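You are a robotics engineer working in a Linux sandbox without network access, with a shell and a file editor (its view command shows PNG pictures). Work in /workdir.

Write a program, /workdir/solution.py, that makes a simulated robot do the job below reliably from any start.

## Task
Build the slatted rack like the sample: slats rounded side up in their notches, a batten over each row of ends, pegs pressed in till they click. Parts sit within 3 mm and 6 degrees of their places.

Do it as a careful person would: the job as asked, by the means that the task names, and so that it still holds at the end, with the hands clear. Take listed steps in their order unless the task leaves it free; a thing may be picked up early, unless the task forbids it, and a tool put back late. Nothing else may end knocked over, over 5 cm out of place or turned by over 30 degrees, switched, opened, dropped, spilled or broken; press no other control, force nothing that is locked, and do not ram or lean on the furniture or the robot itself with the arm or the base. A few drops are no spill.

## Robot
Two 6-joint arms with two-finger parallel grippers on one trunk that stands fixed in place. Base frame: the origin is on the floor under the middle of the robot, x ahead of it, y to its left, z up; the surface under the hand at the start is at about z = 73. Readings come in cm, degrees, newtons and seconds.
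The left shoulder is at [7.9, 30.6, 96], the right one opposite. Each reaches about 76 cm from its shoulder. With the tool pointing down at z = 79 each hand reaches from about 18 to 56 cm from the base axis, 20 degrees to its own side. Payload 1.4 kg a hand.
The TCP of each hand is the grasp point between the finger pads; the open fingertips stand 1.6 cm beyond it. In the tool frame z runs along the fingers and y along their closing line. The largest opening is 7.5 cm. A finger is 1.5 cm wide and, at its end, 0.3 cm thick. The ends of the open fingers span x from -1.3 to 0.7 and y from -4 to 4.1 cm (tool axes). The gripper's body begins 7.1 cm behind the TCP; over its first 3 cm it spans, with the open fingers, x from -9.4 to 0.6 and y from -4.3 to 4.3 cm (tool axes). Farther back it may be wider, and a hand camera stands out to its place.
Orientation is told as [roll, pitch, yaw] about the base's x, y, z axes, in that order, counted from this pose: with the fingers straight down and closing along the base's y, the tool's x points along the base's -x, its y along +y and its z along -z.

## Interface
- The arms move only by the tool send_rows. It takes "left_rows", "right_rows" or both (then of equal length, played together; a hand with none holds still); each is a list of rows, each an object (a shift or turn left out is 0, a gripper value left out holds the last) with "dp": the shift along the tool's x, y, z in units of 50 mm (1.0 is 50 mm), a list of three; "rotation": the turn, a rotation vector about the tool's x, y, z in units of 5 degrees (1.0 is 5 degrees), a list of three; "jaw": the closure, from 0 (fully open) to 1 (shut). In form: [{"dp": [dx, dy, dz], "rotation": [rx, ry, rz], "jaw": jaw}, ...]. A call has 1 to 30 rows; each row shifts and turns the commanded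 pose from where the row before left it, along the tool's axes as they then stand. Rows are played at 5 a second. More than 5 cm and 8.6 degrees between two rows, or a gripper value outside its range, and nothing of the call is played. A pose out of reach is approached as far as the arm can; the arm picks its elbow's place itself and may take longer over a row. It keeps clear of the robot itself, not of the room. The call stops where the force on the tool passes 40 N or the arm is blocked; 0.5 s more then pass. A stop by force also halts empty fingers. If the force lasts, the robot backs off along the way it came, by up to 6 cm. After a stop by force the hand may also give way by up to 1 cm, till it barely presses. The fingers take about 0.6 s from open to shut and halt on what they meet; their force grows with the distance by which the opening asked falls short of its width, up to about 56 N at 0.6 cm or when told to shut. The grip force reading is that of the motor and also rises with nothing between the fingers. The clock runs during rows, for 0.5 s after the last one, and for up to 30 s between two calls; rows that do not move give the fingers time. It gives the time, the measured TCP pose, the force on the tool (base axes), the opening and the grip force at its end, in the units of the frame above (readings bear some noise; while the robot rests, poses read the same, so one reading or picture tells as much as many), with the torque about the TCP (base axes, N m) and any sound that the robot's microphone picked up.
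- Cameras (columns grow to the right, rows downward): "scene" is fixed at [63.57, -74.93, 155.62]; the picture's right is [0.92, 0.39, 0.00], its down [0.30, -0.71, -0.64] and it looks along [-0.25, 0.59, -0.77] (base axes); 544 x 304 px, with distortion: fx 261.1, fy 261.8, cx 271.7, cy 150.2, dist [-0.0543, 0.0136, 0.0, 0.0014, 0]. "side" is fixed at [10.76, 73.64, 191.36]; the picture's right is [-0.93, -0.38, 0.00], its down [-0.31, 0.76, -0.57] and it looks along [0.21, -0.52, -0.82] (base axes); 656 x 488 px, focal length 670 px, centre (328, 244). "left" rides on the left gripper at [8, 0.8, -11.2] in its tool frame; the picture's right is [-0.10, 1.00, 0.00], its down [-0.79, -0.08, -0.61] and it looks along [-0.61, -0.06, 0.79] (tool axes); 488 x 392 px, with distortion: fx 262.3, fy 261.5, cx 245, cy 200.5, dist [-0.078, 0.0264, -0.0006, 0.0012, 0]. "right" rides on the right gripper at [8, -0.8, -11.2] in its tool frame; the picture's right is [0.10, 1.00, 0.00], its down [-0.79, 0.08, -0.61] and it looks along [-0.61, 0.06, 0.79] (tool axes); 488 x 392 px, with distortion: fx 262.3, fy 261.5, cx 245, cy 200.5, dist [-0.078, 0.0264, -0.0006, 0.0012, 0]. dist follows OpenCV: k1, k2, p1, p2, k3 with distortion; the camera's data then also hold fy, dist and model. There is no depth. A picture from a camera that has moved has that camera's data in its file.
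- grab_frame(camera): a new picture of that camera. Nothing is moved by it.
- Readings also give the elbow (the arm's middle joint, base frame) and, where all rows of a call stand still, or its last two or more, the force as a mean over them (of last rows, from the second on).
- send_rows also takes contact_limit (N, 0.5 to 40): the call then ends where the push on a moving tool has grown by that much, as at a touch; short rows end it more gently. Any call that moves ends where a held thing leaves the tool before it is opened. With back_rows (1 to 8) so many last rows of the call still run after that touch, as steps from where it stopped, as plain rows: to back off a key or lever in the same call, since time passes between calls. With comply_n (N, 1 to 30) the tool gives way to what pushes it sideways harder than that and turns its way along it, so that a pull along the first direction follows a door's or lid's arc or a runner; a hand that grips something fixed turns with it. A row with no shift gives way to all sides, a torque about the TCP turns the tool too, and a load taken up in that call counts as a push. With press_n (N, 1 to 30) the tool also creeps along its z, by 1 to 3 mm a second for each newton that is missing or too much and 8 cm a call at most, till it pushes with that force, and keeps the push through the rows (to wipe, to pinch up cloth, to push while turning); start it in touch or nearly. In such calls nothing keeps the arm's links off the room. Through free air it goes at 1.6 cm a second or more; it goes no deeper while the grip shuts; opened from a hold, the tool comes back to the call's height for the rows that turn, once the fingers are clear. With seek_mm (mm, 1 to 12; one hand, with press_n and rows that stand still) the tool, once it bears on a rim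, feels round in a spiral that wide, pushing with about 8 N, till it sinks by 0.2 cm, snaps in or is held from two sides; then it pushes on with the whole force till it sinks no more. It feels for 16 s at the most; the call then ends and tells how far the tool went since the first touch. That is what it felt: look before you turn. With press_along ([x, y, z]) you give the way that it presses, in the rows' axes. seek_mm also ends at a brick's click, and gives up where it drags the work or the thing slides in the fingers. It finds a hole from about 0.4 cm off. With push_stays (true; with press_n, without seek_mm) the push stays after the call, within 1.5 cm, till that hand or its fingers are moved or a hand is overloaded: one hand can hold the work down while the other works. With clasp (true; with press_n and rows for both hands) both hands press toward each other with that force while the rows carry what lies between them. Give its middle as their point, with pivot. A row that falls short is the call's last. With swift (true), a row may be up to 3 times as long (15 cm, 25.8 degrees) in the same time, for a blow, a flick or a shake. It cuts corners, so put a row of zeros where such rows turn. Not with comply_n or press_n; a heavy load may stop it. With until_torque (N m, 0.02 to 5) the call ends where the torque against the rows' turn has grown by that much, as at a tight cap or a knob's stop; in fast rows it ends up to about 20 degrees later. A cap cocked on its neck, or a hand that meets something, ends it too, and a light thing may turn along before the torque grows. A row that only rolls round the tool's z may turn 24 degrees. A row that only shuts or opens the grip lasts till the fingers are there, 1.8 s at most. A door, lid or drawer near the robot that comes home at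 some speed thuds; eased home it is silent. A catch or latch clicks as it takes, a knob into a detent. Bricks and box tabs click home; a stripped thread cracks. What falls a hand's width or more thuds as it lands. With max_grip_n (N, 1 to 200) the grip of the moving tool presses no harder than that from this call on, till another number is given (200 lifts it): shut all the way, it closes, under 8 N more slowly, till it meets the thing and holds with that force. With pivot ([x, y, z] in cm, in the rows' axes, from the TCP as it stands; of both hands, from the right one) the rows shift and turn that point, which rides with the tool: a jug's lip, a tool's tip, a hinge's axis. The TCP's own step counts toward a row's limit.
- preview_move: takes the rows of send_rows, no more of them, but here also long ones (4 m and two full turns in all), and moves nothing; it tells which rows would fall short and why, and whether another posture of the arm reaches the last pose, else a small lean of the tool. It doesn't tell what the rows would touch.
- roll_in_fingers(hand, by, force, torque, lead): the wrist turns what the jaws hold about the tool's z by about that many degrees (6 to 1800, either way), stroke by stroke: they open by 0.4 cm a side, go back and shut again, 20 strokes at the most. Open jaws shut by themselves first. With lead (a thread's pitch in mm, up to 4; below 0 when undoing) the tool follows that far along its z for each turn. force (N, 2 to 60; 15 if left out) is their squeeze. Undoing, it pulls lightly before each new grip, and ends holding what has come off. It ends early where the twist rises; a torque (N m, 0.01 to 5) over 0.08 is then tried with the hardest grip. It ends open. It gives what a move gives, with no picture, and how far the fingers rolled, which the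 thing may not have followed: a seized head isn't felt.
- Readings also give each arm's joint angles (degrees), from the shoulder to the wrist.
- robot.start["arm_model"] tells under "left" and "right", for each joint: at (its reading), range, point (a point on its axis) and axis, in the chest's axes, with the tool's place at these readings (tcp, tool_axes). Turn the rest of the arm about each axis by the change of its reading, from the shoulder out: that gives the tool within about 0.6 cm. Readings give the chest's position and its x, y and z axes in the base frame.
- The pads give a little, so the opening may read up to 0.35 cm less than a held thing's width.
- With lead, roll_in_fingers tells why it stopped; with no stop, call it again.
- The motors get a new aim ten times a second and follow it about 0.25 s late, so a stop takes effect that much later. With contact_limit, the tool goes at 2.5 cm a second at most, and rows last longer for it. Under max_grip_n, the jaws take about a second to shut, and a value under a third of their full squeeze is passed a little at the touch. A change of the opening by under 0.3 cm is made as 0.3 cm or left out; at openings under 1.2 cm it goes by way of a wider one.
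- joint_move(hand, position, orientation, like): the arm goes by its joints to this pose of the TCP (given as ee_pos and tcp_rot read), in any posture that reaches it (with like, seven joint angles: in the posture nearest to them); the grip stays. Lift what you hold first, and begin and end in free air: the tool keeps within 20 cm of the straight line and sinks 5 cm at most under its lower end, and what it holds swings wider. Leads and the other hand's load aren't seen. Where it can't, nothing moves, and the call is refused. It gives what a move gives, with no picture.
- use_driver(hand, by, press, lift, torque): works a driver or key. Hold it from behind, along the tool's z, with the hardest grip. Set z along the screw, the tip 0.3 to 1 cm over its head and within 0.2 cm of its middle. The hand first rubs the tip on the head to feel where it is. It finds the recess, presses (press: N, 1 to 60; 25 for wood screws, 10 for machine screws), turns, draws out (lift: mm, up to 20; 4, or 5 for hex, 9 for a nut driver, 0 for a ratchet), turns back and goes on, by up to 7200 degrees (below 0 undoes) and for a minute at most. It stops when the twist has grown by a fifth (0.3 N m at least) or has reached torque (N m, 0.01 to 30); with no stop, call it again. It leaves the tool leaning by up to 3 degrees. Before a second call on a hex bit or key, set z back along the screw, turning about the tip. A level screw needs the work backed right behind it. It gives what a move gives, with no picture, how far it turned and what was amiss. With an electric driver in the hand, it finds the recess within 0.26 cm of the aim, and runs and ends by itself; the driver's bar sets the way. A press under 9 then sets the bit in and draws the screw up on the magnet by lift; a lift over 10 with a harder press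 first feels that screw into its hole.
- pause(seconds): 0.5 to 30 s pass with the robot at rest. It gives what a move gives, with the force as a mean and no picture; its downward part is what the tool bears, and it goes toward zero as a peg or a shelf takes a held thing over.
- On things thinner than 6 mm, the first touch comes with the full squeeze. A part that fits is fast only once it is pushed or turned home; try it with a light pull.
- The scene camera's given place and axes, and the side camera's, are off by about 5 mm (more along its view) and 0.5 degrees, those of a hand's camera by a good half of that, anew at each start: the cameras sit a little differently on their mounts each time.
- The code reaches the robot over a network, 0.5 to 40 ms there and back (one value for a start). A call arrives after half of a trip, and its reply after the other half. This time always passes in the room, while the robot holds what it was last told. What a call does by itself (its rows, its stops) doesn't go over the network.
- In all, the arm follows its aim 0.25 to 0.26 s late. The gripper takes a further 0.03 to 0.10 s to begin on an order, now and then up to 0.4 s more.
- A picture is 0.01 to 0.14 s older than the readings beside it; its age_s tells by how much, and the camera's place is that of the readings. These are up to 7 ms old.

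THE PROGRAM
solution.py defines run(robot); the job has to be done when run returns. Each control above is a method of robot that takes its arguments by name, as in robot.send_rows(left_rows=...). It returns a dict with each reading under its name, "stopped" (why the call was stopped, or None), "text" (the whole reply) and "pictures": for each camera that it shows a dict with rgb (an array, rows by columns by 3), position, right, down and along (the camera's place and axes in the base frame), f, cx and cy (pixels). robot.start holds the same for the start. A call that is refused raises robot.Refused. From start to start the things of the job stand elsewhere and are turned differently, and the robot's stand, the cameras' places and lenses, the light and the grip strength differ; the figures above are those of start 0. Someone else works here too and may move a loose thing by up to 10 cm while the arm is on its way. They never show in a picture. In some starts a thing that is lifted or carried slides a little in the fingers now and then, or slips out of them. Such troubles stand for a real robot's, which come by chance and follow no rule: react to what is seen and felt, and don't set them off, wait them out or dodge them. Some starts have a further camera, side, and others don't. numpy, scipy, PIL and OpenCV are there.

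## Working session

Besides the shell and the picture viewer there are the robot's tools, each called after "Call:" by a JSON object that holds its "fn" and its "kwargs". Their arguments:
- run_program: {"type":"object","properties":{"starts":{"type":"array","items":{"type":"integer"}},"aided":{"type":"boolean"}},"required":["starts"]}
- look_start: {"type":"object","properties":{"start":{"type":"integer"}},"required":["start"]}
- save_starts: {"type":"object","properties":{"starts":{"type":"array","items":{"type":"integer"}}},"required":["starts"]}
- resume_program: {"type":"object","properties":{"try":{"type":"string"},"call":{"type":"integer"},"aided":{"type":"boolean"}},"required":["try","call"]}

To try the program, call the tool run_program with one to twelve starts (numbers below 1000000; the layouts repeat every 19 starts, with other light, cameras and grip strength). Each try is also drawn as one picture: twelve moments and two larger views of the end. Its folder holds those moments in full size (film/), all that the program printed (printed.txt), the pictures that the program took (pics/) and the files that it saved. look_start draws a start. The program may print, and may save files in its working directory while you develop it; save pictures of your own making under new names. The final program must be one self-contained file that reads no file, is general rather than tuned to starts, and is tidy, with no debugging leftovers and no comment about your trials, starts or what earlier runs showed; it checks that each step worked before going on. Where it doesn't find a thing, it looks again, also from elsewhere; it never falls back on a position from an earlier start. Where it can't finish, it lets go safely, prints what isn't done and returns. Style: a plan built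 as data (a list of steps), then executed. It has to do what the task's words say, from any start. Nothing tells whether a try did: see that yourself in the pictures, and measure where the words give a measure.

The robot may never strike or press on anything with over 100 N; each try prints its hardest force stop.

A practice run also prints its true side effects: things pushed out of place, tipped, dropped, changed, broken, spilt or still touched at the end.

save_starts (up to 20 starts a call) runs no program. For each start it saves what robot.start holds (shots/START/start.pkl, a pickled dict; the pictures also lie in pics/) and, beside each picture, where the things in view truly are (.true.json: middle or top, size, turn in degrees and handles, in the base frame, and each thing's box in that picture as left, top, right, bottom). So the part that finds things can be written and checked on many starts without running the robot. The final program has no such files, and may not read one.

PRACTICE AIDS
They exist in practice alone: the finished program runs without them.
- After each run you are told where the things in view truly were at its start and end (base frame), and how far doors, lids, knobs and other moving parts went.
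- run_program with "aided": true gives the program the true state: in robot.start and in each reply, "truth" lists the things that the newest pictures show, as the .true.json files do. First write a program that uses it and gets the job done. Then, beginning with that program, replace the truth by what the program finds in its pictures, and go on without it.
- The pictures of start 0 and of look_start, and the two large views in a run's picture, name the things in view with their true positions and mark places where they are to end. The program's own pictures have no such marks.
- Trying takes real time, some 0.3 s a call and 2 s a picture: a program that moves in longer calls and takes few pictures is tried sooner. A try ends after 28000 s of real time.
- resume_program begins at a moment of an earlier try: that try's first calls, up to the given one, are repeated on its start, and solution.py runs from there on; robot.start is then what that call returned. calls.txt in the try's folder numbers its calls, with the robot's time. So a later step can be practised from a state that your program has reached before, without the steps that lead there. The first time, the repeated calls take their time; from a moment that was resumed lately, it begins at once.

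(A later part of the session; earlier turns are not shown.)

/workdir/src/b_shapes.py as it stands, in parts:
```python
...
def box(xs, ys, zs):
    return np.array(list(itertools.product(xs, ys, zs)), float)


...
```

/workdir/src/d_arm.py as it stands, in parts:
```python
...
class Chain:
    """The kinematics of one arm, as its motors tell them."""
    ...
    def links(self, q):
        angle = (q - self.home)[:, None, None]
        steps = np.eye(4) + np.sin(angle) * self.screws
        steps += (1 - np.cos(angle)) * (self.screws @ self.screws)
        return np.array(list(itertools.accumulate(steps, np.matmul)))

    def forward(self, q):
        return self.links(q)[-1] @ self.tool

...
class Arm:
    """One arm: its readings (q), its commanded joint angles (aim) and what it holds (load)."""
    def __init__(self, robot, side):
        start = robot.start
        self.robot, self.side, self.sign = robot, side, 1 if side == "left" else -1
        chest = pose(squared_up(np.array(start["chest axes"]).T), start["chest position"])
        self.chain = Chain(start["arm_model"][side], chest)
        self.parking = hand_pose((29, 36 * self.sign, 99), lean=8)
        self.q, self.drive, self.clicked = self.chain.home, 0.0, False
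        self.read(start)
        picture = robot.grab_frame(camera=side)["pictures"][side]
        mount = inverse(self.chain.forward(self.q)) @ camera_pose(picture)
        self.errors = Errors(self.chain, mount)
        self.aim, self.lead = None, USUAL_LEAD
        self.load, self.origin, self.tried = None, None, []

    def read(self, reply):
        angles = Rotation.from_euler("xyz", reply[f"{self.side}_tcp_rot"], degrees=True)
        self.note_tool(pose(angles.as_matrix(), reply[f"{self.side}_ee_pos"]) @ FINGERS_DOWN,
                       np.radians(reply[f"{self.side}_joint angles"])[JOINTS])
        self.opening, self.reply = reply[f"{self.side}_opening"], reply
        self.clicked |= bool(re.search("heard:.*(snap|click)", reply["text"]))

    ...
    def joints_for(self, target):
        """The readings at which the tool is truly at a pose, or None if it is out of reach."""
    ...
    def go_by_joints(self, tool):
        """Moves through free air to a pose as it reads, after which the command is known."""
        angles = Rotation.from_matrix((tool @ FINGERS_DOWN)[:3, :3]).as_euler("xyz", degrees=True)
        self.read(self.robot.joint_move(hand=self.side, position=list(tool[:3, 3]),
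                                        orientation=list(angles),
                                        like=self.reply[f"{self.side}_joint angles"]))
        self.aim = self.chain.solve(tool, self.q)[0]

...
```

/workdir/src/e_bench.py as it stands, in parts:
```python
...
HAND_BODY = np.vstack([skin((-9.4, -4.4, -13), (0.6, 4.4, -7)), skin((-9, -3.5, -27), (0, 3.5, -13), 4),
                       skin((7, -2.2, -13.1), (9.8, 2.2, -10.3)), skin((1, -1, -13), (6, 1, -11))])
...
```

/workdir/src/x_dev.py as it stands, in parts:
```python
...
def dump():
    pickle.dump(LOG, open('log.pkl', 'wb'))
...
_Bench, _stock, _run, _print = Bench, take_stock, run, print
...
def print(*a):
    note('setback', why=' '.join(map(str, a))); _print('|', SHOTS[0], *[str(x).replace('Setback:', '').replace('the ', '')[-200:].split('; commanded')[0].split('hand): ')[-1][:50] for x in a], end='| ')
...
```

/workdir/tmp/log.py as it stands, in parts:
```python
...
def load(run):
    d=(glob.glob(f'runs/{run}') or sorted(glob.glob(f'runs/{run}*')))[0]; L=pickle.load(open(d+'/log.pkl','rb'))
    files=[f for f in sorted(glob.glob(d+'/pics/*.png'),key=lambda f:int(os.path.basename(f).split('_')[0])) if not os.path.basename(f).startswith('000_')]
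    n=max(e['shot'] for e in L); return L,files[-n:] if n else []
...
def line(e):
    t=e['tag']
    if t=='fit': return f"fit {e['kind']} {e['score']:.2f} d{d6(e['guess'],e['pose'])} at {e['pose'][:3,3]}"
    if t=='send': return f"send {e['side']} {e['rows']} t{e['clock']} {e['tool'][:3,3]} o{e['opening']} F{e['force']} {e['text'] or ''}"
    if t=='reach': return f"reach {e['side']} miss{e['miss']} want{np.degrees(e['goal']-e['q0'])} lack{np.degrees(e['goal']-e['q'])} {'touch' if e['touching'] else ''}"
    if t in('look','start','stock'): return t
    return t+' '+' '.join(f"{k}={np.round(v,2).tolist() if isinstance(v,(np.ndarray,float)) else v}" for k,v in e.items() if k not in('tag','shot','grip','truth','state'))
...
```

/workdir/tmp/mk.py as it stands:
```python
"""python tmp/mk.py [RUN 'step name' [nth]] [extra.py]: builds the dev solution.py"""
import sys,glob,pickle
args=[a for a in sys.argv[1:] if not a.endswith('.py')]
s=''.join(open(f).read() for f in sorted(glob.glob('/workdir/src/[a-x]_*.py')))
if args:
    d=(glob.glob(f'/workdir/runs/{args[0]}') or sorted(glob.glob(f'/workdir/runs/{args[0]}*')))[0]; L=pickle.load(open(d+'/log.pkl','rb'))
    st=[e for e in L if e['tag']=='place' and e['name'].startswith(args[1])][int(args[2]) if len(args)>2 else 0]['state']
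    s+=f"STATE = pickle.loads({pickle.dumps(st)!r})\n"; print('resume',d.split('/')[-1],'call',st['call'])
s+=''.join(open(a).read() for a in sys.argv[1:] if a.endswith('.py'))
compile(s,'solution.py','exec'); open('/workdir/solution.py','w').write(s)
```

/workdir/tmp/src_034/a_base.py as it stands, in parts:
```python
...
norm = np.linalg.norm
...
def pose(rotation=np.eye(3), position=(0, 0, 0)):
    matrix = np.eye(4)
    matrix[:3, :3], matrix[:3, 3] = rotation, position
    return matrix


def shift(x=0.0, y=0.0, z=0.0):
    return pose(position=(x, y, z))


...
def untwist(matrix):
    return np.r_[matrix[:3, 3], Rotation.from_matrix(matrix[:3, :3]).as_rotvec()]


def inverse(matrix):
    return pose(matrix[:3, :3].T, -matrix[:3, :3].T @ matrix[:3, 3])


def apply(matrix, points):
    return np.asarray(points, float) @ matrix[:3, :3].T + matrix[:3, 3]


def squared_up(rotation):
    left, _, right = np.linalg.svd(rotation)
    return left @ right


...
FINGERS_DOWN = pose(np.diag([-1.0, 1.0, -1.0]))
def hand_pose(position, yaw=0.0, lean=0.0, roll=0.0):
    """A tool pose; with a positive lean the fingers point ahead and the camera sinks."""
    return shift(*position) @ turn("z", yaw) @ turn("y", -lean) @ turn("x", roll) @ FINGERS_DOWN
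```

```bash
cd /workdir && cat tmp/log.py | head -120; cat tmp/t2.py; cat tmp/sh.py
```

```text
"""python tmp/log.py RUN list FROM TO [tags] | show N N N ... [k=2 crop=..]"""
exec(open('/workdir/tmp/lib.py').read())
def note(*a,**k): pass
def load(run):
    d=(glob.glob(f'runs/{run}') or sorted(glob.glob(f'runs/{run}*')))[0]; L=pickle.load(open(d+'/log.pkl','rb'))
    files=[f for f in sorted(glob.glob(d+'/pics/*.png'),key=lambda f:int(os.path.basename(f).split('_')[0])) if not os.path.basename(f).startswith('000_')]
    n=max(e['shot'] for e in L); return L,files[-n:] if n else []
def picture(f):
    j=json.load(open(f[:-4]+'.json')); j['rgb']=cv2.imread(f)[:,:,::-1].copy(); return j
import types
def view_of(e,files):
    v=View(picture(files[e['number']-1]),e['view']); Mi=inverse(e['mount']); v.arm=types.SimpleNamespace(load=None); v.number=e['number']
    if e['kind']!='fingertips': v.hidden=v.cover([apply(Mi,s) for s in finger_solids(e['opening'],FINGER)+[PALM]])
    return v
def d6(a,b): return untwist(inverse(a)@b)*[1,1,1,57.3,57.3,57.3]
def line(e):
    t=e['tag']
    if t=='fit': return f"fit {e['kind']} {e['score']:.2f} d{d6(e['guess'],e['pose'])} at {e['pose'][:3,3]}"
    if t=='send': return f"send {e['side']} {e['rows']} t{e['clock']} {e['tool'][:3,3]} o{e['opening']} F{e['force']} {e['text'] or ''}"
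    if t=='reach': return f"reach {e['side']} miss{e['miss']} want{np.degrees(e['goal']-e['q0'])} lack{np.degrees(e['goal']-e['q'])} {'touch' if e['touching'] else ''}"
    if t in('look','start','stock'): return t
    return t+' '+' '.join(f"{k}={np.round(v,2).tolist() if isinstance(v,(np.ndarray,float)) else v}" for k,v in e.items() if k not in('tag','shot','grip','truth','state'))
def shown(run,n,k=1,crop=None,refit=False):
    L,files=load(run)
    es=[e for e in L if e['tag']=='fit' and e['number']==n]; last={e['kind']:e for e in es}
    if not es: im=cv2.resize(picture(files[n-1])['rgb'],None,fx=k,fy=k)
    else:
        v=view_of(es[0],files); things=[Thing(e['kind'],e['pose']) for e in last.values()]
        if refit:
            things=[fit([v],Thing(e['kind'],e['guess']),[Thing(*o) for o in e['others']],e['doubt'],e['reach'],[Thing(*o) for o in e['riders']]) for e in last.values()]
            print(run,n,[(t.kind,round(e['score'],2),round(float(t.score),2)) for t,e in zip(things,last.values())])
        others=[Thing(k,p) for k,p in es[-1]['others'] if not any(k==t.kind and norm(p[:3,3]-t.centre)<1.5 for t in things)]
        im=draw(v,things,others,k,crop,True).copy()
    cv2.putText(im,f'{run} {n}',(5,20),0,.6,(255,255,255),2); return im
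if __name__=='__main__':
    L,files=load(sys.argv[1])
    if sys.argv[2]=='list':
        for e in L:
            if int(sys.argv[3])<=e['shot']<=int(sys.argv[4]) and (e['tag'] in sys.argv[5:] or (len(sys.argv)<6 and e['tag']!='look')): print(e['shot'],line(e))
    else:
        opt=dict(k=1,crop=None,cols=3); ims=[]
        for a in sys.argv[3:]:
            if '=' in a: opt[a.split('=')[0]]=eval(a.split('=')[1])
        for a in sys.argv[3:]:
            if '=' in a: continue
            es=[e for e in L if e['tag']=='fit' and e['number']==int(a)]; last={}
            for e in es: last[e['kind']]=e
            if not es:
                im=cv2.resize(picture(files[int(a)-1])['rgb'],None,fx=opt['k'],fy=opt['k'],interpolation=cv2.INTER_CUBIC); c=opt['crop']; k=opt['k']
                ims.append(im[c[1]*k:c[3]*k,c[0]*k:c[2]*k] if c else im); continue
            v=view_of(es[0],files); things=[Thing(e['kind'],e['pose']) for e in last.values()]
            things+=[Thing(k,e['pose']@inverse(e['guess'])@p) for e in last.values() for k,p in e.get('riders',[]) if not any(k==t.kind and norm(p[:3,3]-t.centre)<1.5 for t in things)]
            others=[Thing(k,p) for k,p in es[-1]['others'] if not any(k==t.kind and norm(p[:3,3]-t.centre)<1.5 for t in things)]
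            im=draw(v,things,others,opt['k'],opt['crop'],True).copy(); cv2.putText(im,a,(5,20),0,.6,(255,255,255),2); ims.append(im)
        mosaic(ims,min(opt['cols'],len(ims)))
exec(open('/workdir/tmp/log.py').read().split("if __name__")[0])
np.set_printoptions(precision=1,suppress=True,linewidth=200)
def seg(run,a,b):
    L,_=load(run); print('==',run)
    for e in L:
        if a<=e['shot']<=b:
            if e['tag']=='send': print(e['shot'],'send',e['rows'],e['tool'][:3,3],'F',e['force'],'lag',None if e['aim'] is None else np.degrees(e['aim']-e['q']),[t[:90] for t in e['text'] if 'joints allow' not in t] or '')
            elif e['tag'] in('tip','seat','fetch','relay','setback','press','pushed','home','place','peg','batten','push','steer','peck','seated'): print(e['shot'],line(e)[:200])
if __name__=='__main__':
    a=sys.argv[1:]
    for i in range(0,len(a),3): seg(a[i],int(a[i+1]),int(a[i+2]))
"""python tmp/sh.py RUN:N ... [k=1 cols=3]"""
exec(open('/workdir/tmp/log.py').read().split("if __name__")[0])
opt=dict(k=1,cols=3,crop=None,refit=False)
for a in sys.argv[1:]:
    if '=' in a: opt[a.split('=')[0]]=eval(a.split('=')[1])
ims=[]
for a in sys.argv[1:]:
    if ':' in a:
        run,ns=a.split(':')
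        ims+=[shown(run,int(n),opt['k'],opt['crop'],opt['refit']) for n in ns.split(',')]
mosaic(ims,min(opt['cols'],len(ims)))
```

```bash
cd /workdir && python tmp/log.py 035_start17 list 120 185 place setback fetch relay rest dip tip home press peg push batten | cut -c1-190
```

```text
121 batten miss=[[0.09, 0.04, -0.01], [4.05, -0.2, -0.01]]
121 push side=left cost=0.4 yaw=0 lean=8 point=[-3.89, 11.6, 3.54] way=[-1.0, 0.0, 0.0] length=2.22
123 batten miss=[[0.1, -0.06, -0.0], [1.84, -0.11, -0.01]]
123 push side=left cost=0.4 yaw=0 lean=8 point=[-5.8, 11.6, 3.54] way=[-1.0, 0.0, 0.0] length=1.58
125 batten miss=[[0.13, -0.05, -0.0], [0.25, -0.05, -0.01]]
125 place name=set_peg near left peg
126 batten miss=[[0.12, -0.04, -0.01], [0.25, -0.04, -0.01]]
126 relay side=right cost=7.38 direct=35.47 yaw=0 lean=10 skew=0 at=[22.04, -23.1, 73.72] to=[28.0, 10.0, 73.99] heading=90.0
126 setback why=Setback: the right arm fell short
146 place name=set_peg near left peg
147 batten miss=[[0.12, -0.05, 0.01], [0.27, -0.05, -0.01]]
147 relay side=left cost=10.48 direct=35.04 yaw=180 lean=30 skew=0 at=[22.32, -23.39, 73.52] to=[28.0, 10.0, 73.99] heading=90.0
150 rest top=14.91 aside=[(np.float64(10.6), np.float64(0.51)), (np.float64(11.4), np.float64(0.49))] at=[22.16, -23.56, 74.91]
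151 fetch side=left cost=4.43 least=0.43 along=-0.45 yaw=180 lean=-39 at=[27.88, 10.13, 74.34]
154 rest top=7.01 aside=[(np.float64(11.5), np.float64(0.47)), (np.float64(12.6), np.float64(0.54))] at=[28.1, 10.3, 74.25]
158 dip at=[-0.07, 0.04, -0.85]
158 tip force=2 at=[-0.04, -0.02, -0.96]
158 tip force=5 at=[-0.02, 0.08, -1.04]
158 tip force=9 at=[0.03, 0.18, -1.64]
158 tip force=12 at=[0.01, 0.23, -1.84]
158 tip force=15 at=[0.06, 0.23, -2.03]
158 tip force=18 at=[0.05, 0.26, -2.14]
158 tip force=21 at=[0.14, 0.32, -2.97]
158 tip force=10.5 at=[-0.06, 0.25, -2.92]
158 tip force=0 at=[-0.2, 0.1, -2.72]
158 home clicked=True most=32 force=21
158 place name=set_peg far right peg
159 batten miss=[[-0.04, 0.1, -0.02], [-0.06, 0.1, -0.03]]
159 relay side=left cost=12.85 direct=40.13 yaw=0 lean=-30 skew=0 at=[18.81, -2.41, 73.75] to=[28.0, 10.0, 73.99] heading=-90.0
159 setback why=Setback: the left arm fell short
169 place name=set_peg far right peg
170 batten miss=[[-0.0, 0.11, -0.03], [-0.09, 0.11, -0.04]]
170 relay side=right cost=12.78 direct=39.83 yaw=180 lean=30 skew=0 at=[18.95, -2.19, 73.87] to=[28.0, 10.0, 73.99] heading=-90.0
170 setback why=Setback: stopped in row 13 (right hand): the arm was blocked (arm near the robot's body); the commanded pose is now the measured one
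180 place name=set_peg far right peg
181 batten miss=[[0.03, 0.1, -0.03], [-0.07, 0.1, -0.05]]
181 relay side=right cost=15.14 direct=39.74 yaw=0 lean=-10 skew=0 at=[18.96, -2.21, 73.86] to=[28.0, 10.0, 73.99] heading=90.0
181 setback why=Setback: stopped in row 14 (right hand): the arm was blocked (arm near the robot's body); the commanded pose is now the measured one
```

View /workdir/runs/035_start17/film.png

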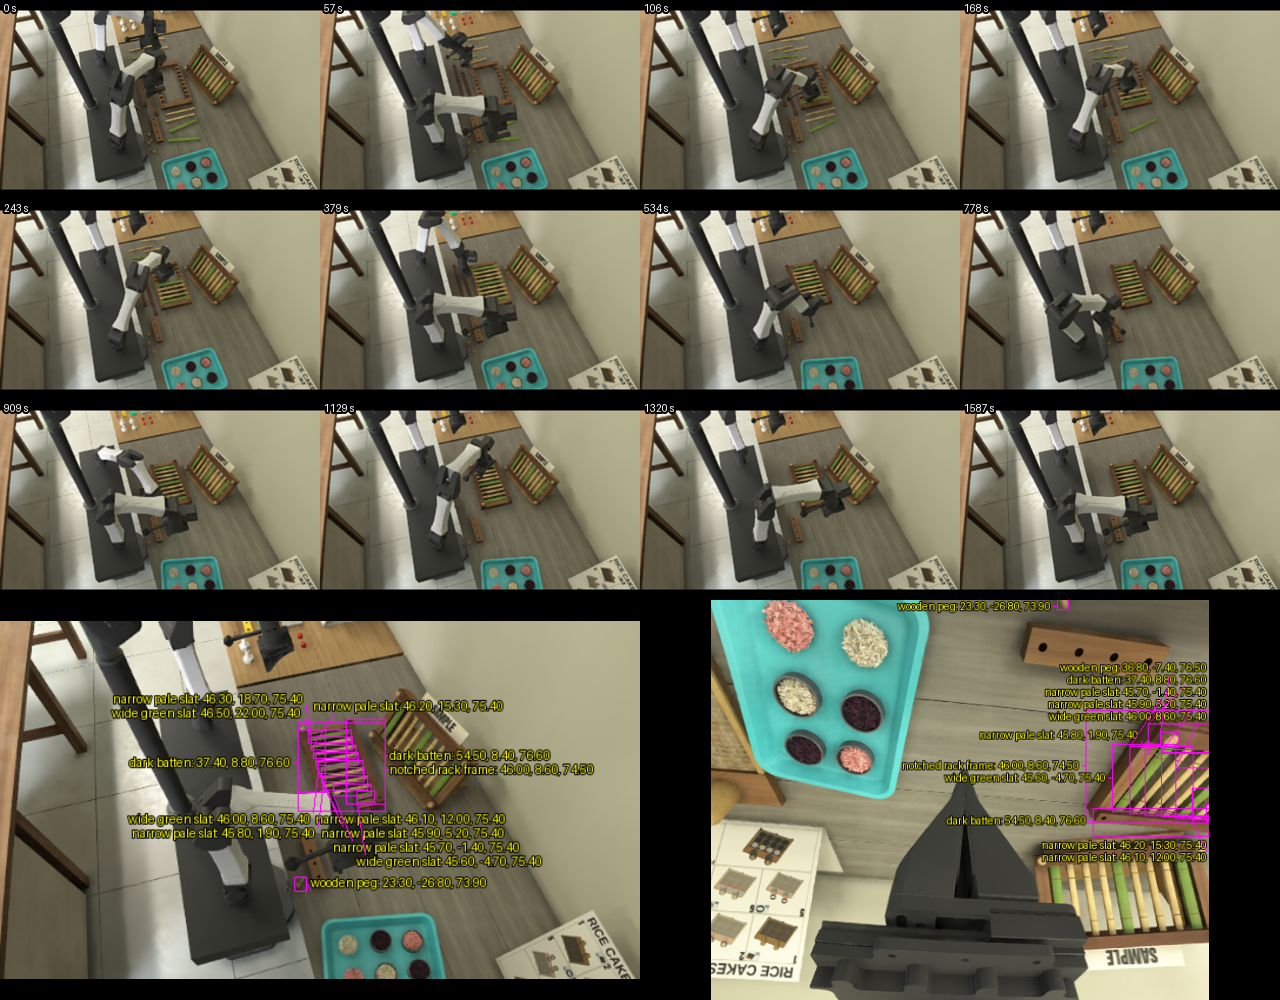

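```bash
cd /workdir && cat > tmp/v1.py <<'E'
exec(open('/workdir/tmp/log.py').read().split("if __name__")[0])
np.set_printoptions(precision=1,suppress=True,linewidth=220)
L,_=load(sys.argv[1])
last=None
for i,e in enumerate(L):
    if e['tag'] in('relay','fetch','press','stray'): last=e
    if e['tag']=='setback' and any(w in e['why'] for w in('short','blocked','reach','held back')):
        s=[x for x in L[:i] if x['tag']=='send'][-1]
        T=s['tool']; A=T@FINGERS_DOWN
        print(e['shot'],s['side'],'tcp',T[:3,3],'z',T[:3,2].round(2).tolist(),'q',np.degrees(s['q']),'|',' '.join(s['text'])[:330]); print('     ',line(last)[:150])
E
python tmp/v1.py 035_start17; python - <<'E'
import pickle
s=pickle.load(open('/workdir/shots/17/start.pkl','rb'))
import numpy as np
np.set_printoptions(precision=1,suppress=True)
print(s['chest position']); 
for k,v in s['arm_model']['right'].items(): print(k,np.array(v).round(1).tolist())
E
```

```text
126 right tcp [ 22.4 -23.2  79.5] z [-0.09, 0.15, -0.98] q [ 27.   -2.  152.   28.8  77.6 -92.7] | right hand out of reach, approached as far as the arm can: row 24 (row 24: the arm would meet the robot's body; short by 0.3 cm and 1.0 degrees) right joints allow a turn about the tool's z of: [230.0, 0.0]
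      relay side=right cost=7.38 direct=35.47 yaw=0 lean=10 skew=0 at=[22.04, -23.1, 73.72] to=[28.0, 10.0, 73.99] heading=90.0
159 left tcp [20.  -1.7 79.8] z [0.02, -0.41, -0.91] q [ 63.4  20.7 126.1   9.8  79.7 -26. ] | left hand out of reach, approached as far as the arm can: row 20 (row 20: the arm would meet the robot's body; short by 0.7 cm and 1.0 degrees) left joints allow a turn about the tool's z of: [0.0, -20.0]
      relay side=left cost=12.85 direct=40.13 yaw=0 lean=-30 skew=0 at=[18.81, -2.41, 73.75] to=[28.0, 10.0, 73.99] heading=-90.0
170 right tcp [21.2 -1.3 80.5] z [0.05, 0.38, -0.93] q [ 59.9  16.6 128.8  11.5  79.2 -19.8] | right joints allow a turn about the tool's z of: [140.0, -20.0] stopped in row 13 (right hand): the arm was blocked (arm near the robot's body); the commanded pose is now the measured one
      relay side=right cost=12.78 direct=39.83 yaw=180 lean=30 skew=0 at=[18.95, -2.19, 73.87] to=[28.0, 10.0, 73.99] heading=-90.0
181 right tcp [20.9 -1.2 80.4] z [0.04, 0.38, -0.92] q [ 60.3  16.3 129.6  10.8  78.7 -20.7] | right hand out of reach, approached as far as the arm can: row 13 (row 13: the arm would meet the robot's body; short by 0.3 cm and 1.0 degrees) right joints allow a turn about the tool's z of: [140.0, -20.0] stopped in row 14 (right hand): the arm was blocked (arm near the robot's body); the commanded pose is now the measured o
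      relay side=right cost=15.14 direct=39.74 yaw=0 lean=-10 skew=0 at=[18.96, -2.21, 73.86] to=[28.0, 10.0, 73.99] heading=90.0
202 left tcp [20.6 -0.8 79.5] z [0.0, -0.39, -0.92] q [ 61.8  21.2 126.1  11.   79.  -28.6] | left hand out of reach, approached as far as the arm can: row 21 (row 21: the arm would meet the robot's body; short by 0.3 cm and 1.0 degrees) left joints allow a turn about the tool's z of: [10.0, -150.0] stopped in row 21 (left hand): the arm was blocked (arm near the robot's body); the commanded pose is now the measured one
      relay side=left cost=15.54 direct=39.67 yaw=0 lean=-10 skew=0 at=[18.88, -2.35, 73.93] to=[28.0, 10.0, 73.99] heading=-90.0
223 right tcp [22.3 -1.  81.3] z [0.08, 0.35, -0.93] q [ 58.7  17.2 125.3  15.   80.9 -15.1] | right joints allow a turn about the tool's z of: [140.0, -30.0] stopped in row 12 (right hand): the arm was blocked (arm near the robot's body); the commanded pose is now the measured one
      relay side=right cost=16.45 direct=39.68 yaw=90 lean=-10 skew=0 at=[18.86, -2.16, 73.83] to=[28.0, 10.0, 73.99] heading=-90.0
244 left tcp [22.  -0.1 79.8] z [0.03, -0.39, -0.92] q [ 59.4  20.8 125.4  12.2  79.5 -27.7] | left hand out of reach, approached as far as the arm can: row 21 (row 21: the arm would meet the robot's body; short by 0.3 cm and 1.0 degrees) left joints allow a turn about the tool's z of: [20.0, -150.0] stopped in row 21 (left hand): the arm was blocked (arm near the robot's body); the commanded pose is now the measured one
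      relay side=left cost=16.13 direct=39.42 yaw=90 lean=-10 skew=0 at=[19.0, -2.13, 73.7] to=[28.0, 10.0, 73.99] heading=-90.0
268 right tcp [ 20.1 -28.5  75. ] z [-0.14, -0.11, -0.98] q [ 16.7  21.4 147.2  19.1  91.4 -25.3] | right hand out of reach, approached as far as the arm can: row 4 (row 4: the arm would meet the robot's body; short by 0.5 cm and 0.0 degrees) right joints allow a turn about the tool's z of: [30.0, -50.0]
      relay side=right cost=17.51 direct=39.64 yaw=0 lean=-10 skew=0 at=[21.17, -28.08, 74.1] to=[28.0, 6.0, 73.99] heading=90.0
289 left tcp [20.5 -1.1 79.7] z [0.02, -0.41, -0.91] q [ 62.5  20.6 126.5  10.   79.9 -27.1] | left hand out of reach, approached as far as the arm can: row 21 (row 21: the arm would meet the robot's body; short by 0.5 cm and 1.0 degrees) left joints allow a turn about the tool's z of: [10.0, -150.0] stopped in row 21 (left hand): the arm was blocked (arm near the robot's body); the commanded pose is now the measured one
      relay side=left cost=18.68 direct=39.64 yaw=0 lean=-30 skew=0 at=[18.93, -2.25, 73.8] to=[28.0, 10.0, 73.99] heading=-90.0
[-0.01, 0.0, 96.0]
at [43.9, 16.4, 0.0, 91.4, 71.8, 90.2, 43.6]
range [[-148.0, 173.0], [-88.0, 118.0], [0.0, 0.0], [2.0, 175.0], [-88.0, 88.0], [2.0, 178.0], [-118.0, 118.0]]
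point [[6.0, -30.0, -4.1], [7.4, -28.6, 0.0], [7.4, -28.6, 0.0], [12.8, -23.4, 25.3], [31.0, -6.0, 23.5], [33.8, -3.2, 16.1], [31.0, -6.0, 12.6]]
axis [[0.0, 0.0, 1.0], [-0.7, 0.7, 0.0], [0.0, 0.0, 0.0], [-0.7, 0.7, 0.0], [-0.7, 0.7, 0.0], [-0.7, -0.7, -0.0], [0.0, 0.0, -1.0]]Traceback (most recent call last):
  File "<stdin>", line 6, in <module>
numpy._core._exceptions._UFuncOutputCastingError: Cannot cast ufunc 'multiply' output from dtype('float64') to dtype('bool') with casting rule 'same_kind'
```

```bash
cd /workdir && cat > tmp/probe.py <<'E'
def run(robot):
    import time
    arms=[Arm(robot,'right'),Arm(robot,'left')]
    for a in arms: a.go_by_joints(a.parking)
    rng=np.random.default_rng(0); out=[]; t0=time.time()
    for arm in arms[:1]:
        n=0
        while n<700 and time.time()-t0<700:
            tool=hand_pose((rng.uniform(15,28),rng.uniform(-50,25),rng.uniform(74,81)),rng.uniform(-180,180),rng.uniform(-40,50))
            q=arm.joints_for(tool)
            if q is None: continue
            out_tool=shift(9,0,4)@tool; q1=arm.joints_for(out_tool)
            if q1 is None: continue
            qs=[*np.linspace(arm.aim,q1,9),*np.linspace(q1,q,20)[1:]]
            P=[arm.chain.forward(x) for x in qs]
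            rows=[{"dp":list(s[:3]/5),"rotation":list(np.degrees(s[3:])/5)} for s in (untwist(inverse(a)@b) for a,b in zip(P,P[1:]))]
            try: text=robot.preview_move(right_rows=rows)['text']
            except robot.Refused as e: text='REFUSED '+str(e)
            out.append((np.array(qs),text)); n+=1
    pickle.dump((out,robot.start),open('probe.pkl','wb')); _print(len(out),time.time()-t0)
E
python tmp/mk.py tmp/probe.py
```

```text
(no output)
```

Call:
{"fn": "run_program", "kwargs": {"starts": [17], "aided": true}}

```text
start 17: the program ran to its end; ended at 22 s after 704 calls; force stops 0; side effects: none; picture: runs/036_start17/film.png
truly, at the start (base frame, cm): notched rack frame middle [46.1, 8.4, 74.5], turned -92.0 degrees; wide green slat middle [36.1, 37.4, 73.6], turned -99.0 degrees; narrow pale slat middle [46.5, 53.3, 73.6], turned 83.0 degrees; narrow pale slat middle [35.4, 46.7, 73.6], turned 92.0 degrees; narrow pale slat middle [46.0, 42.6, 73.6], turned -91.0 degrees; wide green slat middle [44.4, -22.7, 73.6], turned -82.0 degrees; narrow pale slat middle [41.2, 30.6, 73.6], turned 97.0 degrees; narrow pale slat middle [46.4, -12.8, 73.6], turned -92.0 degrees; narrow pale slat middle [44.7, -17.0, 73.6], turned -90.0 degrees; wide green slat middle [42.1, -30.9, 73.6], turned 78.0 degrees; dark batten middle [26.5, 14.6, 73.5], turned -91.0 degrees; dark batten middle [31.1, 6.4, 73.5], turned -90.0 degrees; wooden peg middle [22.9, -32.6, 73.9], turned 135.0 degrees; wooden peg middle [23.3, -26.8, 73.9], turned 40.0 degrees; wooden peg middle [24.0, -21.7, 73.7], turned 70.0 degrees; wooden peg middle [21.2, -2.5, 73.7], turned -40.0 degrees
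truly, at the end (base frame, cm): notched rack frame middle [46.1, 8.4, 74.5], turned -92.0 degrees; wide green slat middle [36.1, 37.4, 73.6], turned -99.0 degrees; narrow pale slat middle [46.5, 53.3, 73.6], turned 83.0 degrees; narrow pale slat middle [35.4, 46.7, 73.6], turned 92.0 degrees; narrow pale slat middle [46.0, 42.6, 73.6], turned -91.0 degrees; wide green slat middle [44.4, -22.7, 73.6], turned -82.0 degrees; narrow pale slat middle [41.2, 30.6, 73.6], turned 97.0 degrees; narrow pale slat middle [46.4, -12.8, 73.6], turned -92.0 degrees; narrow pale slat middle [44.7, -17.0, 73.6], turned -90.0 degrees; wide green slat middle [42.1, -30.9, 73.6], turned 78.0 degrees; dark batten middle [26.5, 14.6, 73.5], turned -91.0 degrees; dark batten middle [31.1, 6.4, 73.5], turned -90.0 degrees; wooden peg middle [22.9, -32.6, 73.9], turned 135.0 degrees; wooden peg middle [23.3, -26.8, 73.9], turned 40.0 degrees; wooden peg middle [24.0, -21.7, 73.7], turned 70.0 degrees; wooden peg middle [21.2, -2.5, 73.7], turned -40.0 degrees
700 152.13478875160217
```

View /workdir/start0/pics/000_side.png

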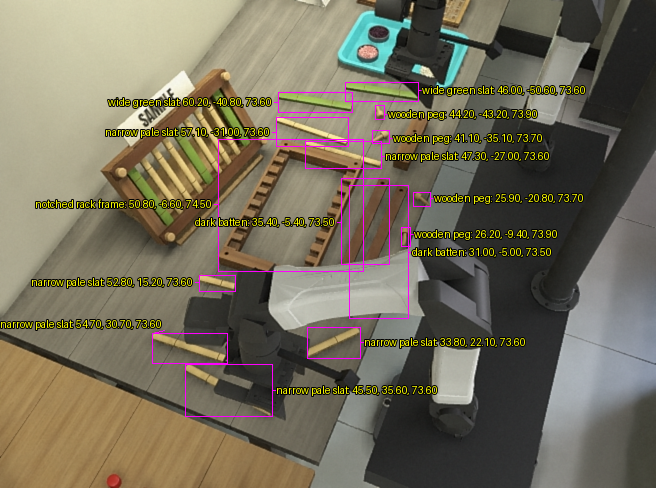

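```bash
cd /workdir && cat > tmp/v2.py <<'E'
exec(open('/workdir/tmp/log.py').read().split("if __name__")[0])
np.set_printoptions(precision=1,suppress=True,linewidth=220)
out,start=pickle.load(open(glob.glob('runs/036_start17/probe.pkl')[0],'rb'))
chest=pose(squared_up(np.array(start["chest axes"]).T),start["chest position"]); ch=Chain(start['arm_model']['right'],chest)
import collections
print(collections.Counter(re.sub(r'[\d.]+','#',t)[:150] for _,t in out).most_common(6))
S=[]
for qs,t in out:
    m=re.search(r'row (\d+): the arm would meet',t)
    k=int(m[1]) if m else None
    S.append((qs,k,t))
print(sum(k is not None for _,k,_ in S))
for qs,k,t in [s for s in S if s[1]][:40]:
    T=ch.forward(qs[k]); cam=apply(T,(8.4,0,-11.7)); B=apply(T,HAND_BODY); i=B[:,0].argmin()
    print(k,'tcp',T[:3,3],'cam',cam,'minx',B[i],HAND_BODY[i],'q',np.degrees(qs[k]).round())
E
python tmp/v2.py
```

```text
[('every row is in reach', 285), ("right hand would fall short: row #, #, #, # (row #: the arm would meet the robot's body; short by # cm and # degrees; no clear posture reaches the las", 33), ("right hand would fall short: row #, #, # (row #: the arm would meet the robot's body; short by # cm and # degrees; no clear posture reaches the last p", 31), ("right hand would fall short: row #, #, #, #, #, # (row #: the arm would meet the robot's body; short by # cm and # degrees; no clear posture reaches t", 30), ("right hand would fall short: row #, #, #, #, #, #, # (row #: the arm would meet the robot's body; short by # cm and # degrees; no clear posture reache", 29), ("right hand would fall short: row #, #, #, #, #, #, #, #, #, #, # (row #: the arm would meet the robot's body; short by # cm and # degrees; no clear po", 29)]
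415
18 tcp [31.2 -3.7 81.3] cam [17.6 -7.6 83.7] minx [ 12.1  -5.7 100.5] [  0.    3.5 -27. ] q [ 54.  15. 140. -12. 116.  30.]
14 tcp [ 21.6 -41.4  81.5] cam [ 14.8 -50.3  90.6] minx [ 12.  -50.3  91.6] [  9.8   2.2 -13.1] q [-37.  -5. 148.  36.  75. -90.]
16 tcp [ 24.2 -12.8  82.6] cam [ 30.4 -15.6  95.4] minx [ 11.2 -11.1 108.1] [ -9.    3.5 -27. ] q [ 58.   4. 140.  34.  98. -98.]
23 tcp [22.5 -2.9 82.1] cam [30.7 -5.8 93.6] minx [12.3 -4.3 89.2] [-9.4  4.4 -7. ] q [ 66.  19. 121.  40.  89. -96.]
14 tcp [26.6 12.  81.8] cam [33.3 10.  94.4] minx [ 13.9  11.2 107.4] [ -9.    3.5 -27. ] q [ 72.  48.  75.  55.  97. -94.]
21 tcp [ 30.  -47.4  81.3] cam [ 18.2 -40.5  85.9] minx [ 14.7 -42.4 103.3] [  0.   -3.5 -27. ] q [-37.   2. 151.  -8.  86.  -6.]
16 tcp [ 20.5 -22.   76.7] cam [ 17.5 -26.2  90.2] minx [ 14.7 -26.3  89.2] [  9.8   2.2 -10.3] q [ 38.  24. 137.  33.  94. -17.]
21 tcp [ 20.1 -19.8  81.9] cam [ 10.2 -23.8  91.5] minx [  7.8 -22.4  92.5] [  9.8   2.2 -13.1] q [ 35. -11. 153.  26.  93.  13.]
19 tcp [ 23.2 -36.4  80.6] cam [ 26.7 -26.4  90.3] minx [ 16.3 -42.2  89.3] [-9.4 -4.4 -7. ] q [-23.  -5. 152.  32. 102.  87.]
18 tcp [ 21.6 -20.3  76.3] cam [ 21.4 -21.3  90.7] minx [ 17.7 -16.5  82.6] [ 0.6  4.4 -7. ] q [ 52.  40. 124.  45. 105. -26.]
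24 tcp [21.8 16.2 78.7] cam [32.8  9.3 84.8] minx [15.3 14.8 89.3] [-9.4  4.4 -7. ] q [ 66.  54.  70.  51.  61. -81.]
26 tcp [ 24.8 -15.3  78. ] cam [ 25.  -16.3  92.3] minx [16.   4.9 96.3] [ -9.    3.5 -27. ] q [ 60.  39. 117.  47. 112. -40.]
23 tcp [ 22.  -25.2  82. ] cam [ 23.7 -34.2  93.1] minx [ 15.9 -17.3  89.6] [-9.4  4.4 -7. ] q [ 28. -10. 152.  36.  86. -74.]
22 tcp [23.  16.6 76.4] cam [19.6  3.7 81.8] minx [15.9  3.6 99.2] [  0.    3.5 -27. ] q [69. 45. 97.  6. 87. -5.]
18 tcp [25.8  7.2 82.8] cam [12.2  9.2 86.9] minx [  8.9   5.9 104.1] [  0.   -3.5 -27. ] q [ 71.  34.  98.  39. 127.  77.]
22 tcp [ 19.7 -20.1  80.5] cam [  9.6 -16.1  90. ] minx [  7.2 -17.5  91. ] [  9.8  -2.2 -13.1] q [ 34. -10. 156.  26. 101.  55.]
25 tcp [ 20.4 -37.1  79.2] cam [ 16.3 -32.4  92.2] minx [ 13.6 -32.6  91.1] [  9.8  -2.2 -10.3] q [-33.  13. 141.  35.  87.  16.]
14 tcp [21.4  4.1 82.2] cam [14.6 -4.8 91.1] minx [11.8 -4.9 92.1] [  9.8   2.2 -13.1] q [ 66.  26. 109.  29.  93.  13.]
25 tcp [20.2  4.1 81.1] cam [17.8  7.5 94.9] minx [15.   7.8 93.9] [  9.8  -2.2 -10.3] q [ 54.  25. 122.  26.  73. 112.]
7 tcp [28.  -9.4 81.2] cam [ 29.5 -11.9  95.4] minx [  7.9  -4.6 101.1] [ -9.    3.5 -27. ] q [ 65.  19. 134.  22. 116. -85.]
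25 tcp [ 22.1 -20.1  76.1] cam [ 21.9 -31.7  84.6] minx [ 17.5 -24.7  88.2] [  0.6   4.4 -13. ] q [ 29.   5. 158.   7.  74. -59.]
24 tcp [18.9  6.7 75.6] cam [12.1  9.9 87.9] minx [ 9.8  8.6 86.6] [  9.8  -2.2 -10.3] q [ 62.  41. 104.  34.  86.  89.]
8 tcp [26.7 20.8 79.6] cam [32.7 20.7 92.7] minx [ 12.5  23.3 104.4] [ -9.   -3.5 -27. ] q [  75.   68.   45.   63.  100. -107.]
21 tcp [30.4  4.5 82.6] cam [17.6 -2.  83.9] minx [ 10.7  -1.8 100.3] [  0.    3.5 -27. ] q [ 62.  21. 130. -15. 116.  25.]
24 tcp [ 23.5 -33.2  80.2] cam [ 28.6 -23.8  90. ] minx [ 15.9 -37.8  89. ] [-9.4 -4.4 -7. ] q [-13.  -5. 153.  35. 101. 106.]
21 tcp [23.3 -3.2 80.4] cam [12.4 -9.8 87.1] minx [ 9.6 -8.8 87.7] [  9.8   2.2 -13.1] q [ 60.  13. 136.   8. 102.  27.]
22 tcp [ 20.1 -44.9  79. ] cam [ 20.3 -44.3  93.4] minx [  8.8 -64.5  96.5] [ -9.   -3.5 -27. ] q [-70.  35. 123.  48.  69.  35.]
21 tcp [22.6 -6.1 79.1] cam [15.5  2.9 87.9] minx [12.7  2.9 88.8] [  9.8  -2.2 -13.1] q [ 57.  20. 126.  39. 106. 109.]
27 tcp [24.  -7.9 77. ] cam [ 16.2 -15.6  86.3] minx [ 13.4 -15.2  87.3] [  9.8   2.2 -13.1] q [ 51.  20. 134.  12.  91.   6.]
23 tcp [ 21.6 -27.1  78.8] cam [ 13.1 -34.3  87.9] minx [ 10.3 -33.8  88.8] [  9.8   2.2 -13.1] q [ 10. -11. 162.  15.  83. -29.]
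21 tcp [22.7 -6.9 82.3] cam [10.5 -1.  86.9] minx [  7.   -3.4 104.2] [  0.   -3.5 -27. ] q [ 66.  14. 128.  38. 125.  93.]
24 tcp [ 28.1 -26.2  78.3] cam [ 17.6 -33.2  85.2] minx [ 14.8 -32.5  85.9] [  9.8   2.2 -13.1] q [  6.  -1. 158.  -1.  79. -26.]
19 tcp [22.4 15.5 78.3] cam [17.5  6.  87.9] minx [14.7  5.5 89. ] [  9.8   2.2 -13.1] q [70. 55. 68. 45. 91.  7.]
8 tcp [25.1 -9.8 79.5] cam [24.8 -9.3 93.9] minx [13.4 11.1 95.3] [ -9.    3.5 -27. ] q [ 67.  47. 101.  61. 115. -37.]
27 tcp [ 20.  -14.4  75.6] cam [ 17.5 -11.4  89.5] minx [ 14.7 -11.4  88.6] [  9.8  -2.2 -10.3] q [ 21.  23. 148.  15.  71.  72.]
17 tcp [28.5  0.3 77. ] cam [17.4 -6.  83.6] minx [14.7 -5.  84.2] [  9.8   2.2 -13.1] q [ 56.  28. 124.   3. 101.  24.]
26 tcp [ 27.8 -14.2  80.7] cam [ 15.2 -11.1  87. ] minx [ 12.8 -12.7  87.6] [  9.8  -2.2 -13.1] q [ 43.   5. 143.  15. 113.  54.]
13 tcp [28.   3.7 79.6] cam [31.7  0.5 93.2] minx [ 13.3  11.  103.1] [ -9.    3.5 -27. ] q [ 69.  45.  89.  50. 105. -71.]
13 tcp [21.8  4.8 82.1] cam [15.1 -5.5 89.6] minx [12.2 -5.8 90.4] [  9.8   2.2 -13.1] q [ 66.  23. 116.  19.  94.   9.]
14 tcp [ 26.9 -21.1  77.5] cam [ 16.7 -16.1  86.4] minx [ 14.2 -17.3  87.3] [  9.8  -2.2 -13.1] q [ 24.   8. 149.  12. 102.  49.]
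```

```bash
cd /workdir && cat > tmp/v2.py <<'E'
exec(open('/workdir/tmp/log.py').read().split("if __name__")[0])
np.set_printoptions(precision=1,suppress=True,linewidth=220)
out,start=pickle.load(open(glob.glob('runs/036_start17/probe.pkl')[0],'rb'))
chest=pose(squared_up(np.array(start["chest axes"]).T),start["chest position"]); ch=Chain(start['arm_model']['right'],chest)
free,bad=[],[]
for qs,t in out:
    m=re.search(r'fall short: row (\d+)',t)
    k=int(m[1]) if m else None
    if k is None: free+=list(qs[8:])
    elif 'meet' in t and k>1: free+=list(qs[1:k][-12:]); bad.append(qs[k])
free,bad=np.array(free),np.array(bad)
if __name__=='__main__':
    for _,t in [o for o in out if 'short' in o[1]][:4]: print(t[:400])
    print(len(free),len(bad))
    im=np.full((900,1500,3),255,np.uint8)
    def feats(q):
        T=ch.forward(q); return apply(T,(8.4,0,-11.7)),apply(T,(-4.4,0,-16.6)),apply(T,(-9,0,-8))
    for col,Q in (((200,200,200),free),((0,0,255),bad)):
        for q in Q:
            for j,p in enumerate(feats(q)):
                cv2.circle(im,(int(j*500+p[0]*10),int(450-(p[2]-75)*12)),2,col,-1)
                cv2.circle(im,(int(j*500+p[0]*10),int(600-p[1]*4.5)),2,col,-1)
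    for j in range(3):
        for x in (10,20,30): cv2.line(im,(j*500+x*10,0),(j*500+x*10,900),(0,160,0),1)
    for z in (80,90,100): cv2.line(im,(0,450-(z-75)*12),(1500,450-(z-75)*12),(255,0,0),1)
    cv2.imwrite('tmp/a.png',im)
E
python tmp/v2.py
```

```text
right hand would fall short: row 18, 19, 20, 21, 22, 23, 24, 25, 26, 27 (row 18: the arm would meet the robot's body; short by 0.5 cm and 0.0 degrees; no clear posture reaches the last pose from here; it does with the tool turned by [-8.0, 29.0, 0.0] degrees about the base axes)
right hand would fall short: row 14, 15, 16, 17, 18, 19, 20, 21, 22, 23, 24, 25, 26, 27 (row 14: the arm would meet the robot's body; short by 0.6 cm and 0.0 degrees; no clear posture reaches the last pose from here)
right hand would fall short: row 16, 17, 18, 19, 20, 21, 22, 23, 24, 25, 26, 27 (row 16: the arm would meet the robot's body; short by 0.3 cm and 0.0 degrees; no clear posture reaches the last pose from here)
right hand would fall short: row 23, 24, 25, 26, 27 (row 23: the arm would meet the robot's body; short by 0.7 cm and 0.0 degrees; no clear posture reaches the last pose from here; it does with the tool turned by [-13.0, 27.0, 1.0] degrees about the base axes)
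10437 415
```

View /workdir/tmp/a.png

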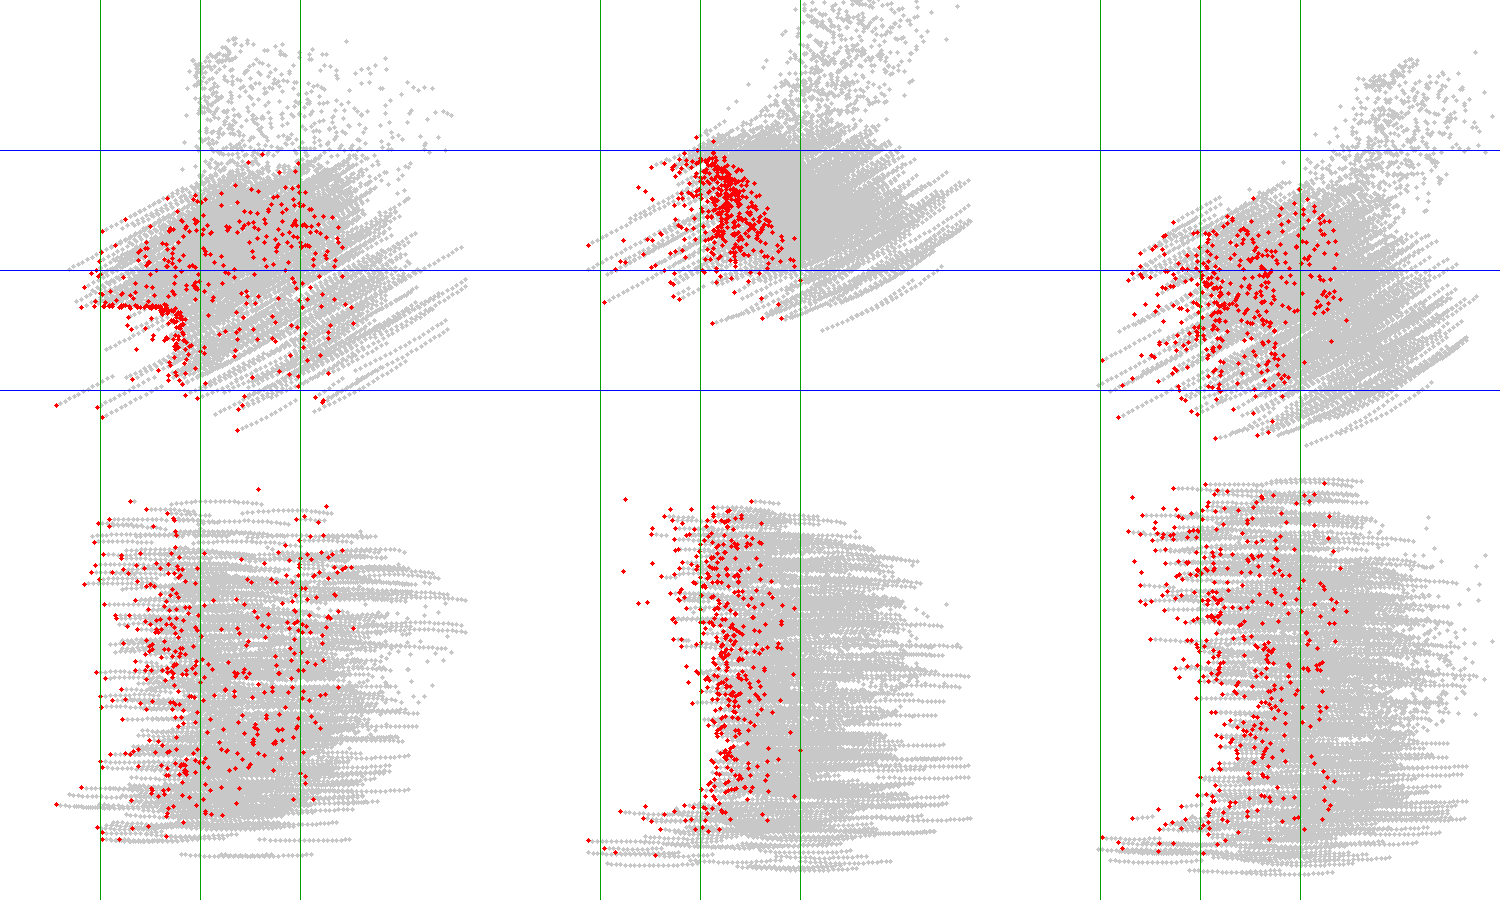

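```bash
cd /workdir && cat > tmp/v3.py <<'E'
exec(open('/workdir/tmp/v2.py').read().split("if __name__=='__main__':\n    for _,t")[0])
def sd(P,X=15,Z=84,Y=42):
    b=np.stack([P[...,0]-X,abs(P[...,1])-Y,P[...,2]-Z],-1); return norm(b.clip(0),axis=-1)+b.max(-1).clip(None,0)
LF=np.array([ch.links(q) for q in free]); LB=np.array([ch.links(q) for q in bad])
cands=[]
G=box(np.arange(-14,13,1.5),np.arange(-6,7,1.5),np.arange(-26,2,1.5))
cands+=[(5,apply(ch.tool,g),g) for g in G]
for l in (2,3,4):
    for s in np.linspace(-0.5,1.5,11):
        cands.append((l,ch.points[l]+s*(ch.points[l+1]-ch.points[l]),(l,s)))
def dist(L,c,**k): return sd(L[:,c[0],:3,:3]@c[1]+L[:,c[0],:3,3],**k)
for k in (dict(X=15,Z=84,Y=42),dict(X=15,Z=84,Y=48),dict(X=13,Z=82,Y=42),dict(X=16.5,Z=85,Y=44)):
    R=np.array([np.percentile(dist(LF,c,**k),0.1) for c in cands]); D=np.array([dist(LB,c,**k) for c in cands])
    left=np.ones(len(bad),bool); print(k)
    for _ in range(5):
        cov=(D<R[:,None]+0.2)&left; i=cov.sum(1).argmax(); left&=~cov[i]; print('  ',cands[i][2],R[i].round(1),cov[i].sum(),left.sum())
E
python tmp/v3.py
```

```text
{'X': 15, 'Z': 84, 'Y': 42}
   [-9.5  6.  -5. ] 1.5 75 340
   [-0.5  4.5 -5. ] 3.2 70 270
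   [ 10.   -1.5 -11. ] 1.7 66 204
   [-0.5 -4.5 -5. ] 3.2 52 152
   [-5.   4.5 -3.5] 2.8 35 117
{'X': 15, 'Z': 84, 'Y': 48}
   [-9.5  6.  -5. ] 1.5 75 340
   [-0.5  4.5 -3.5] 2.9 66 274
   [10.  -4.5 -9.5] 0.2 53 221
   [-5.  3. -5.] 4.5 34 187
   [ 1.   6.  -6.5] 1.3 21 166
{'X': 13, 'Z': 82, 'Y': 42}
   [-6.5  6.  -3.5] 4.0 70 345
   [  8.5  -3.  -11. ] 4.4 64 281
   [-0.5  4.5 -2. ] 4.8 47 234
   [-11.   6.  -5.] 2.6 37 197
   [ 11.5   0.  -11. ] 2.9 34 163
{'X': 16.5, 'Z': 85, 'Y': 44}
   [-6.5  3.  -6.5] 3.3 88 327
   [  8.5  -1.5 -11. ] 1.3 86 241
   [-0.5  4.5 -5. ] 1.6 74 167
   [-0.5 -6.  -5. ] 0.5 38 129
   [-9.5  6.  -5. ] -0.0 20 109
```

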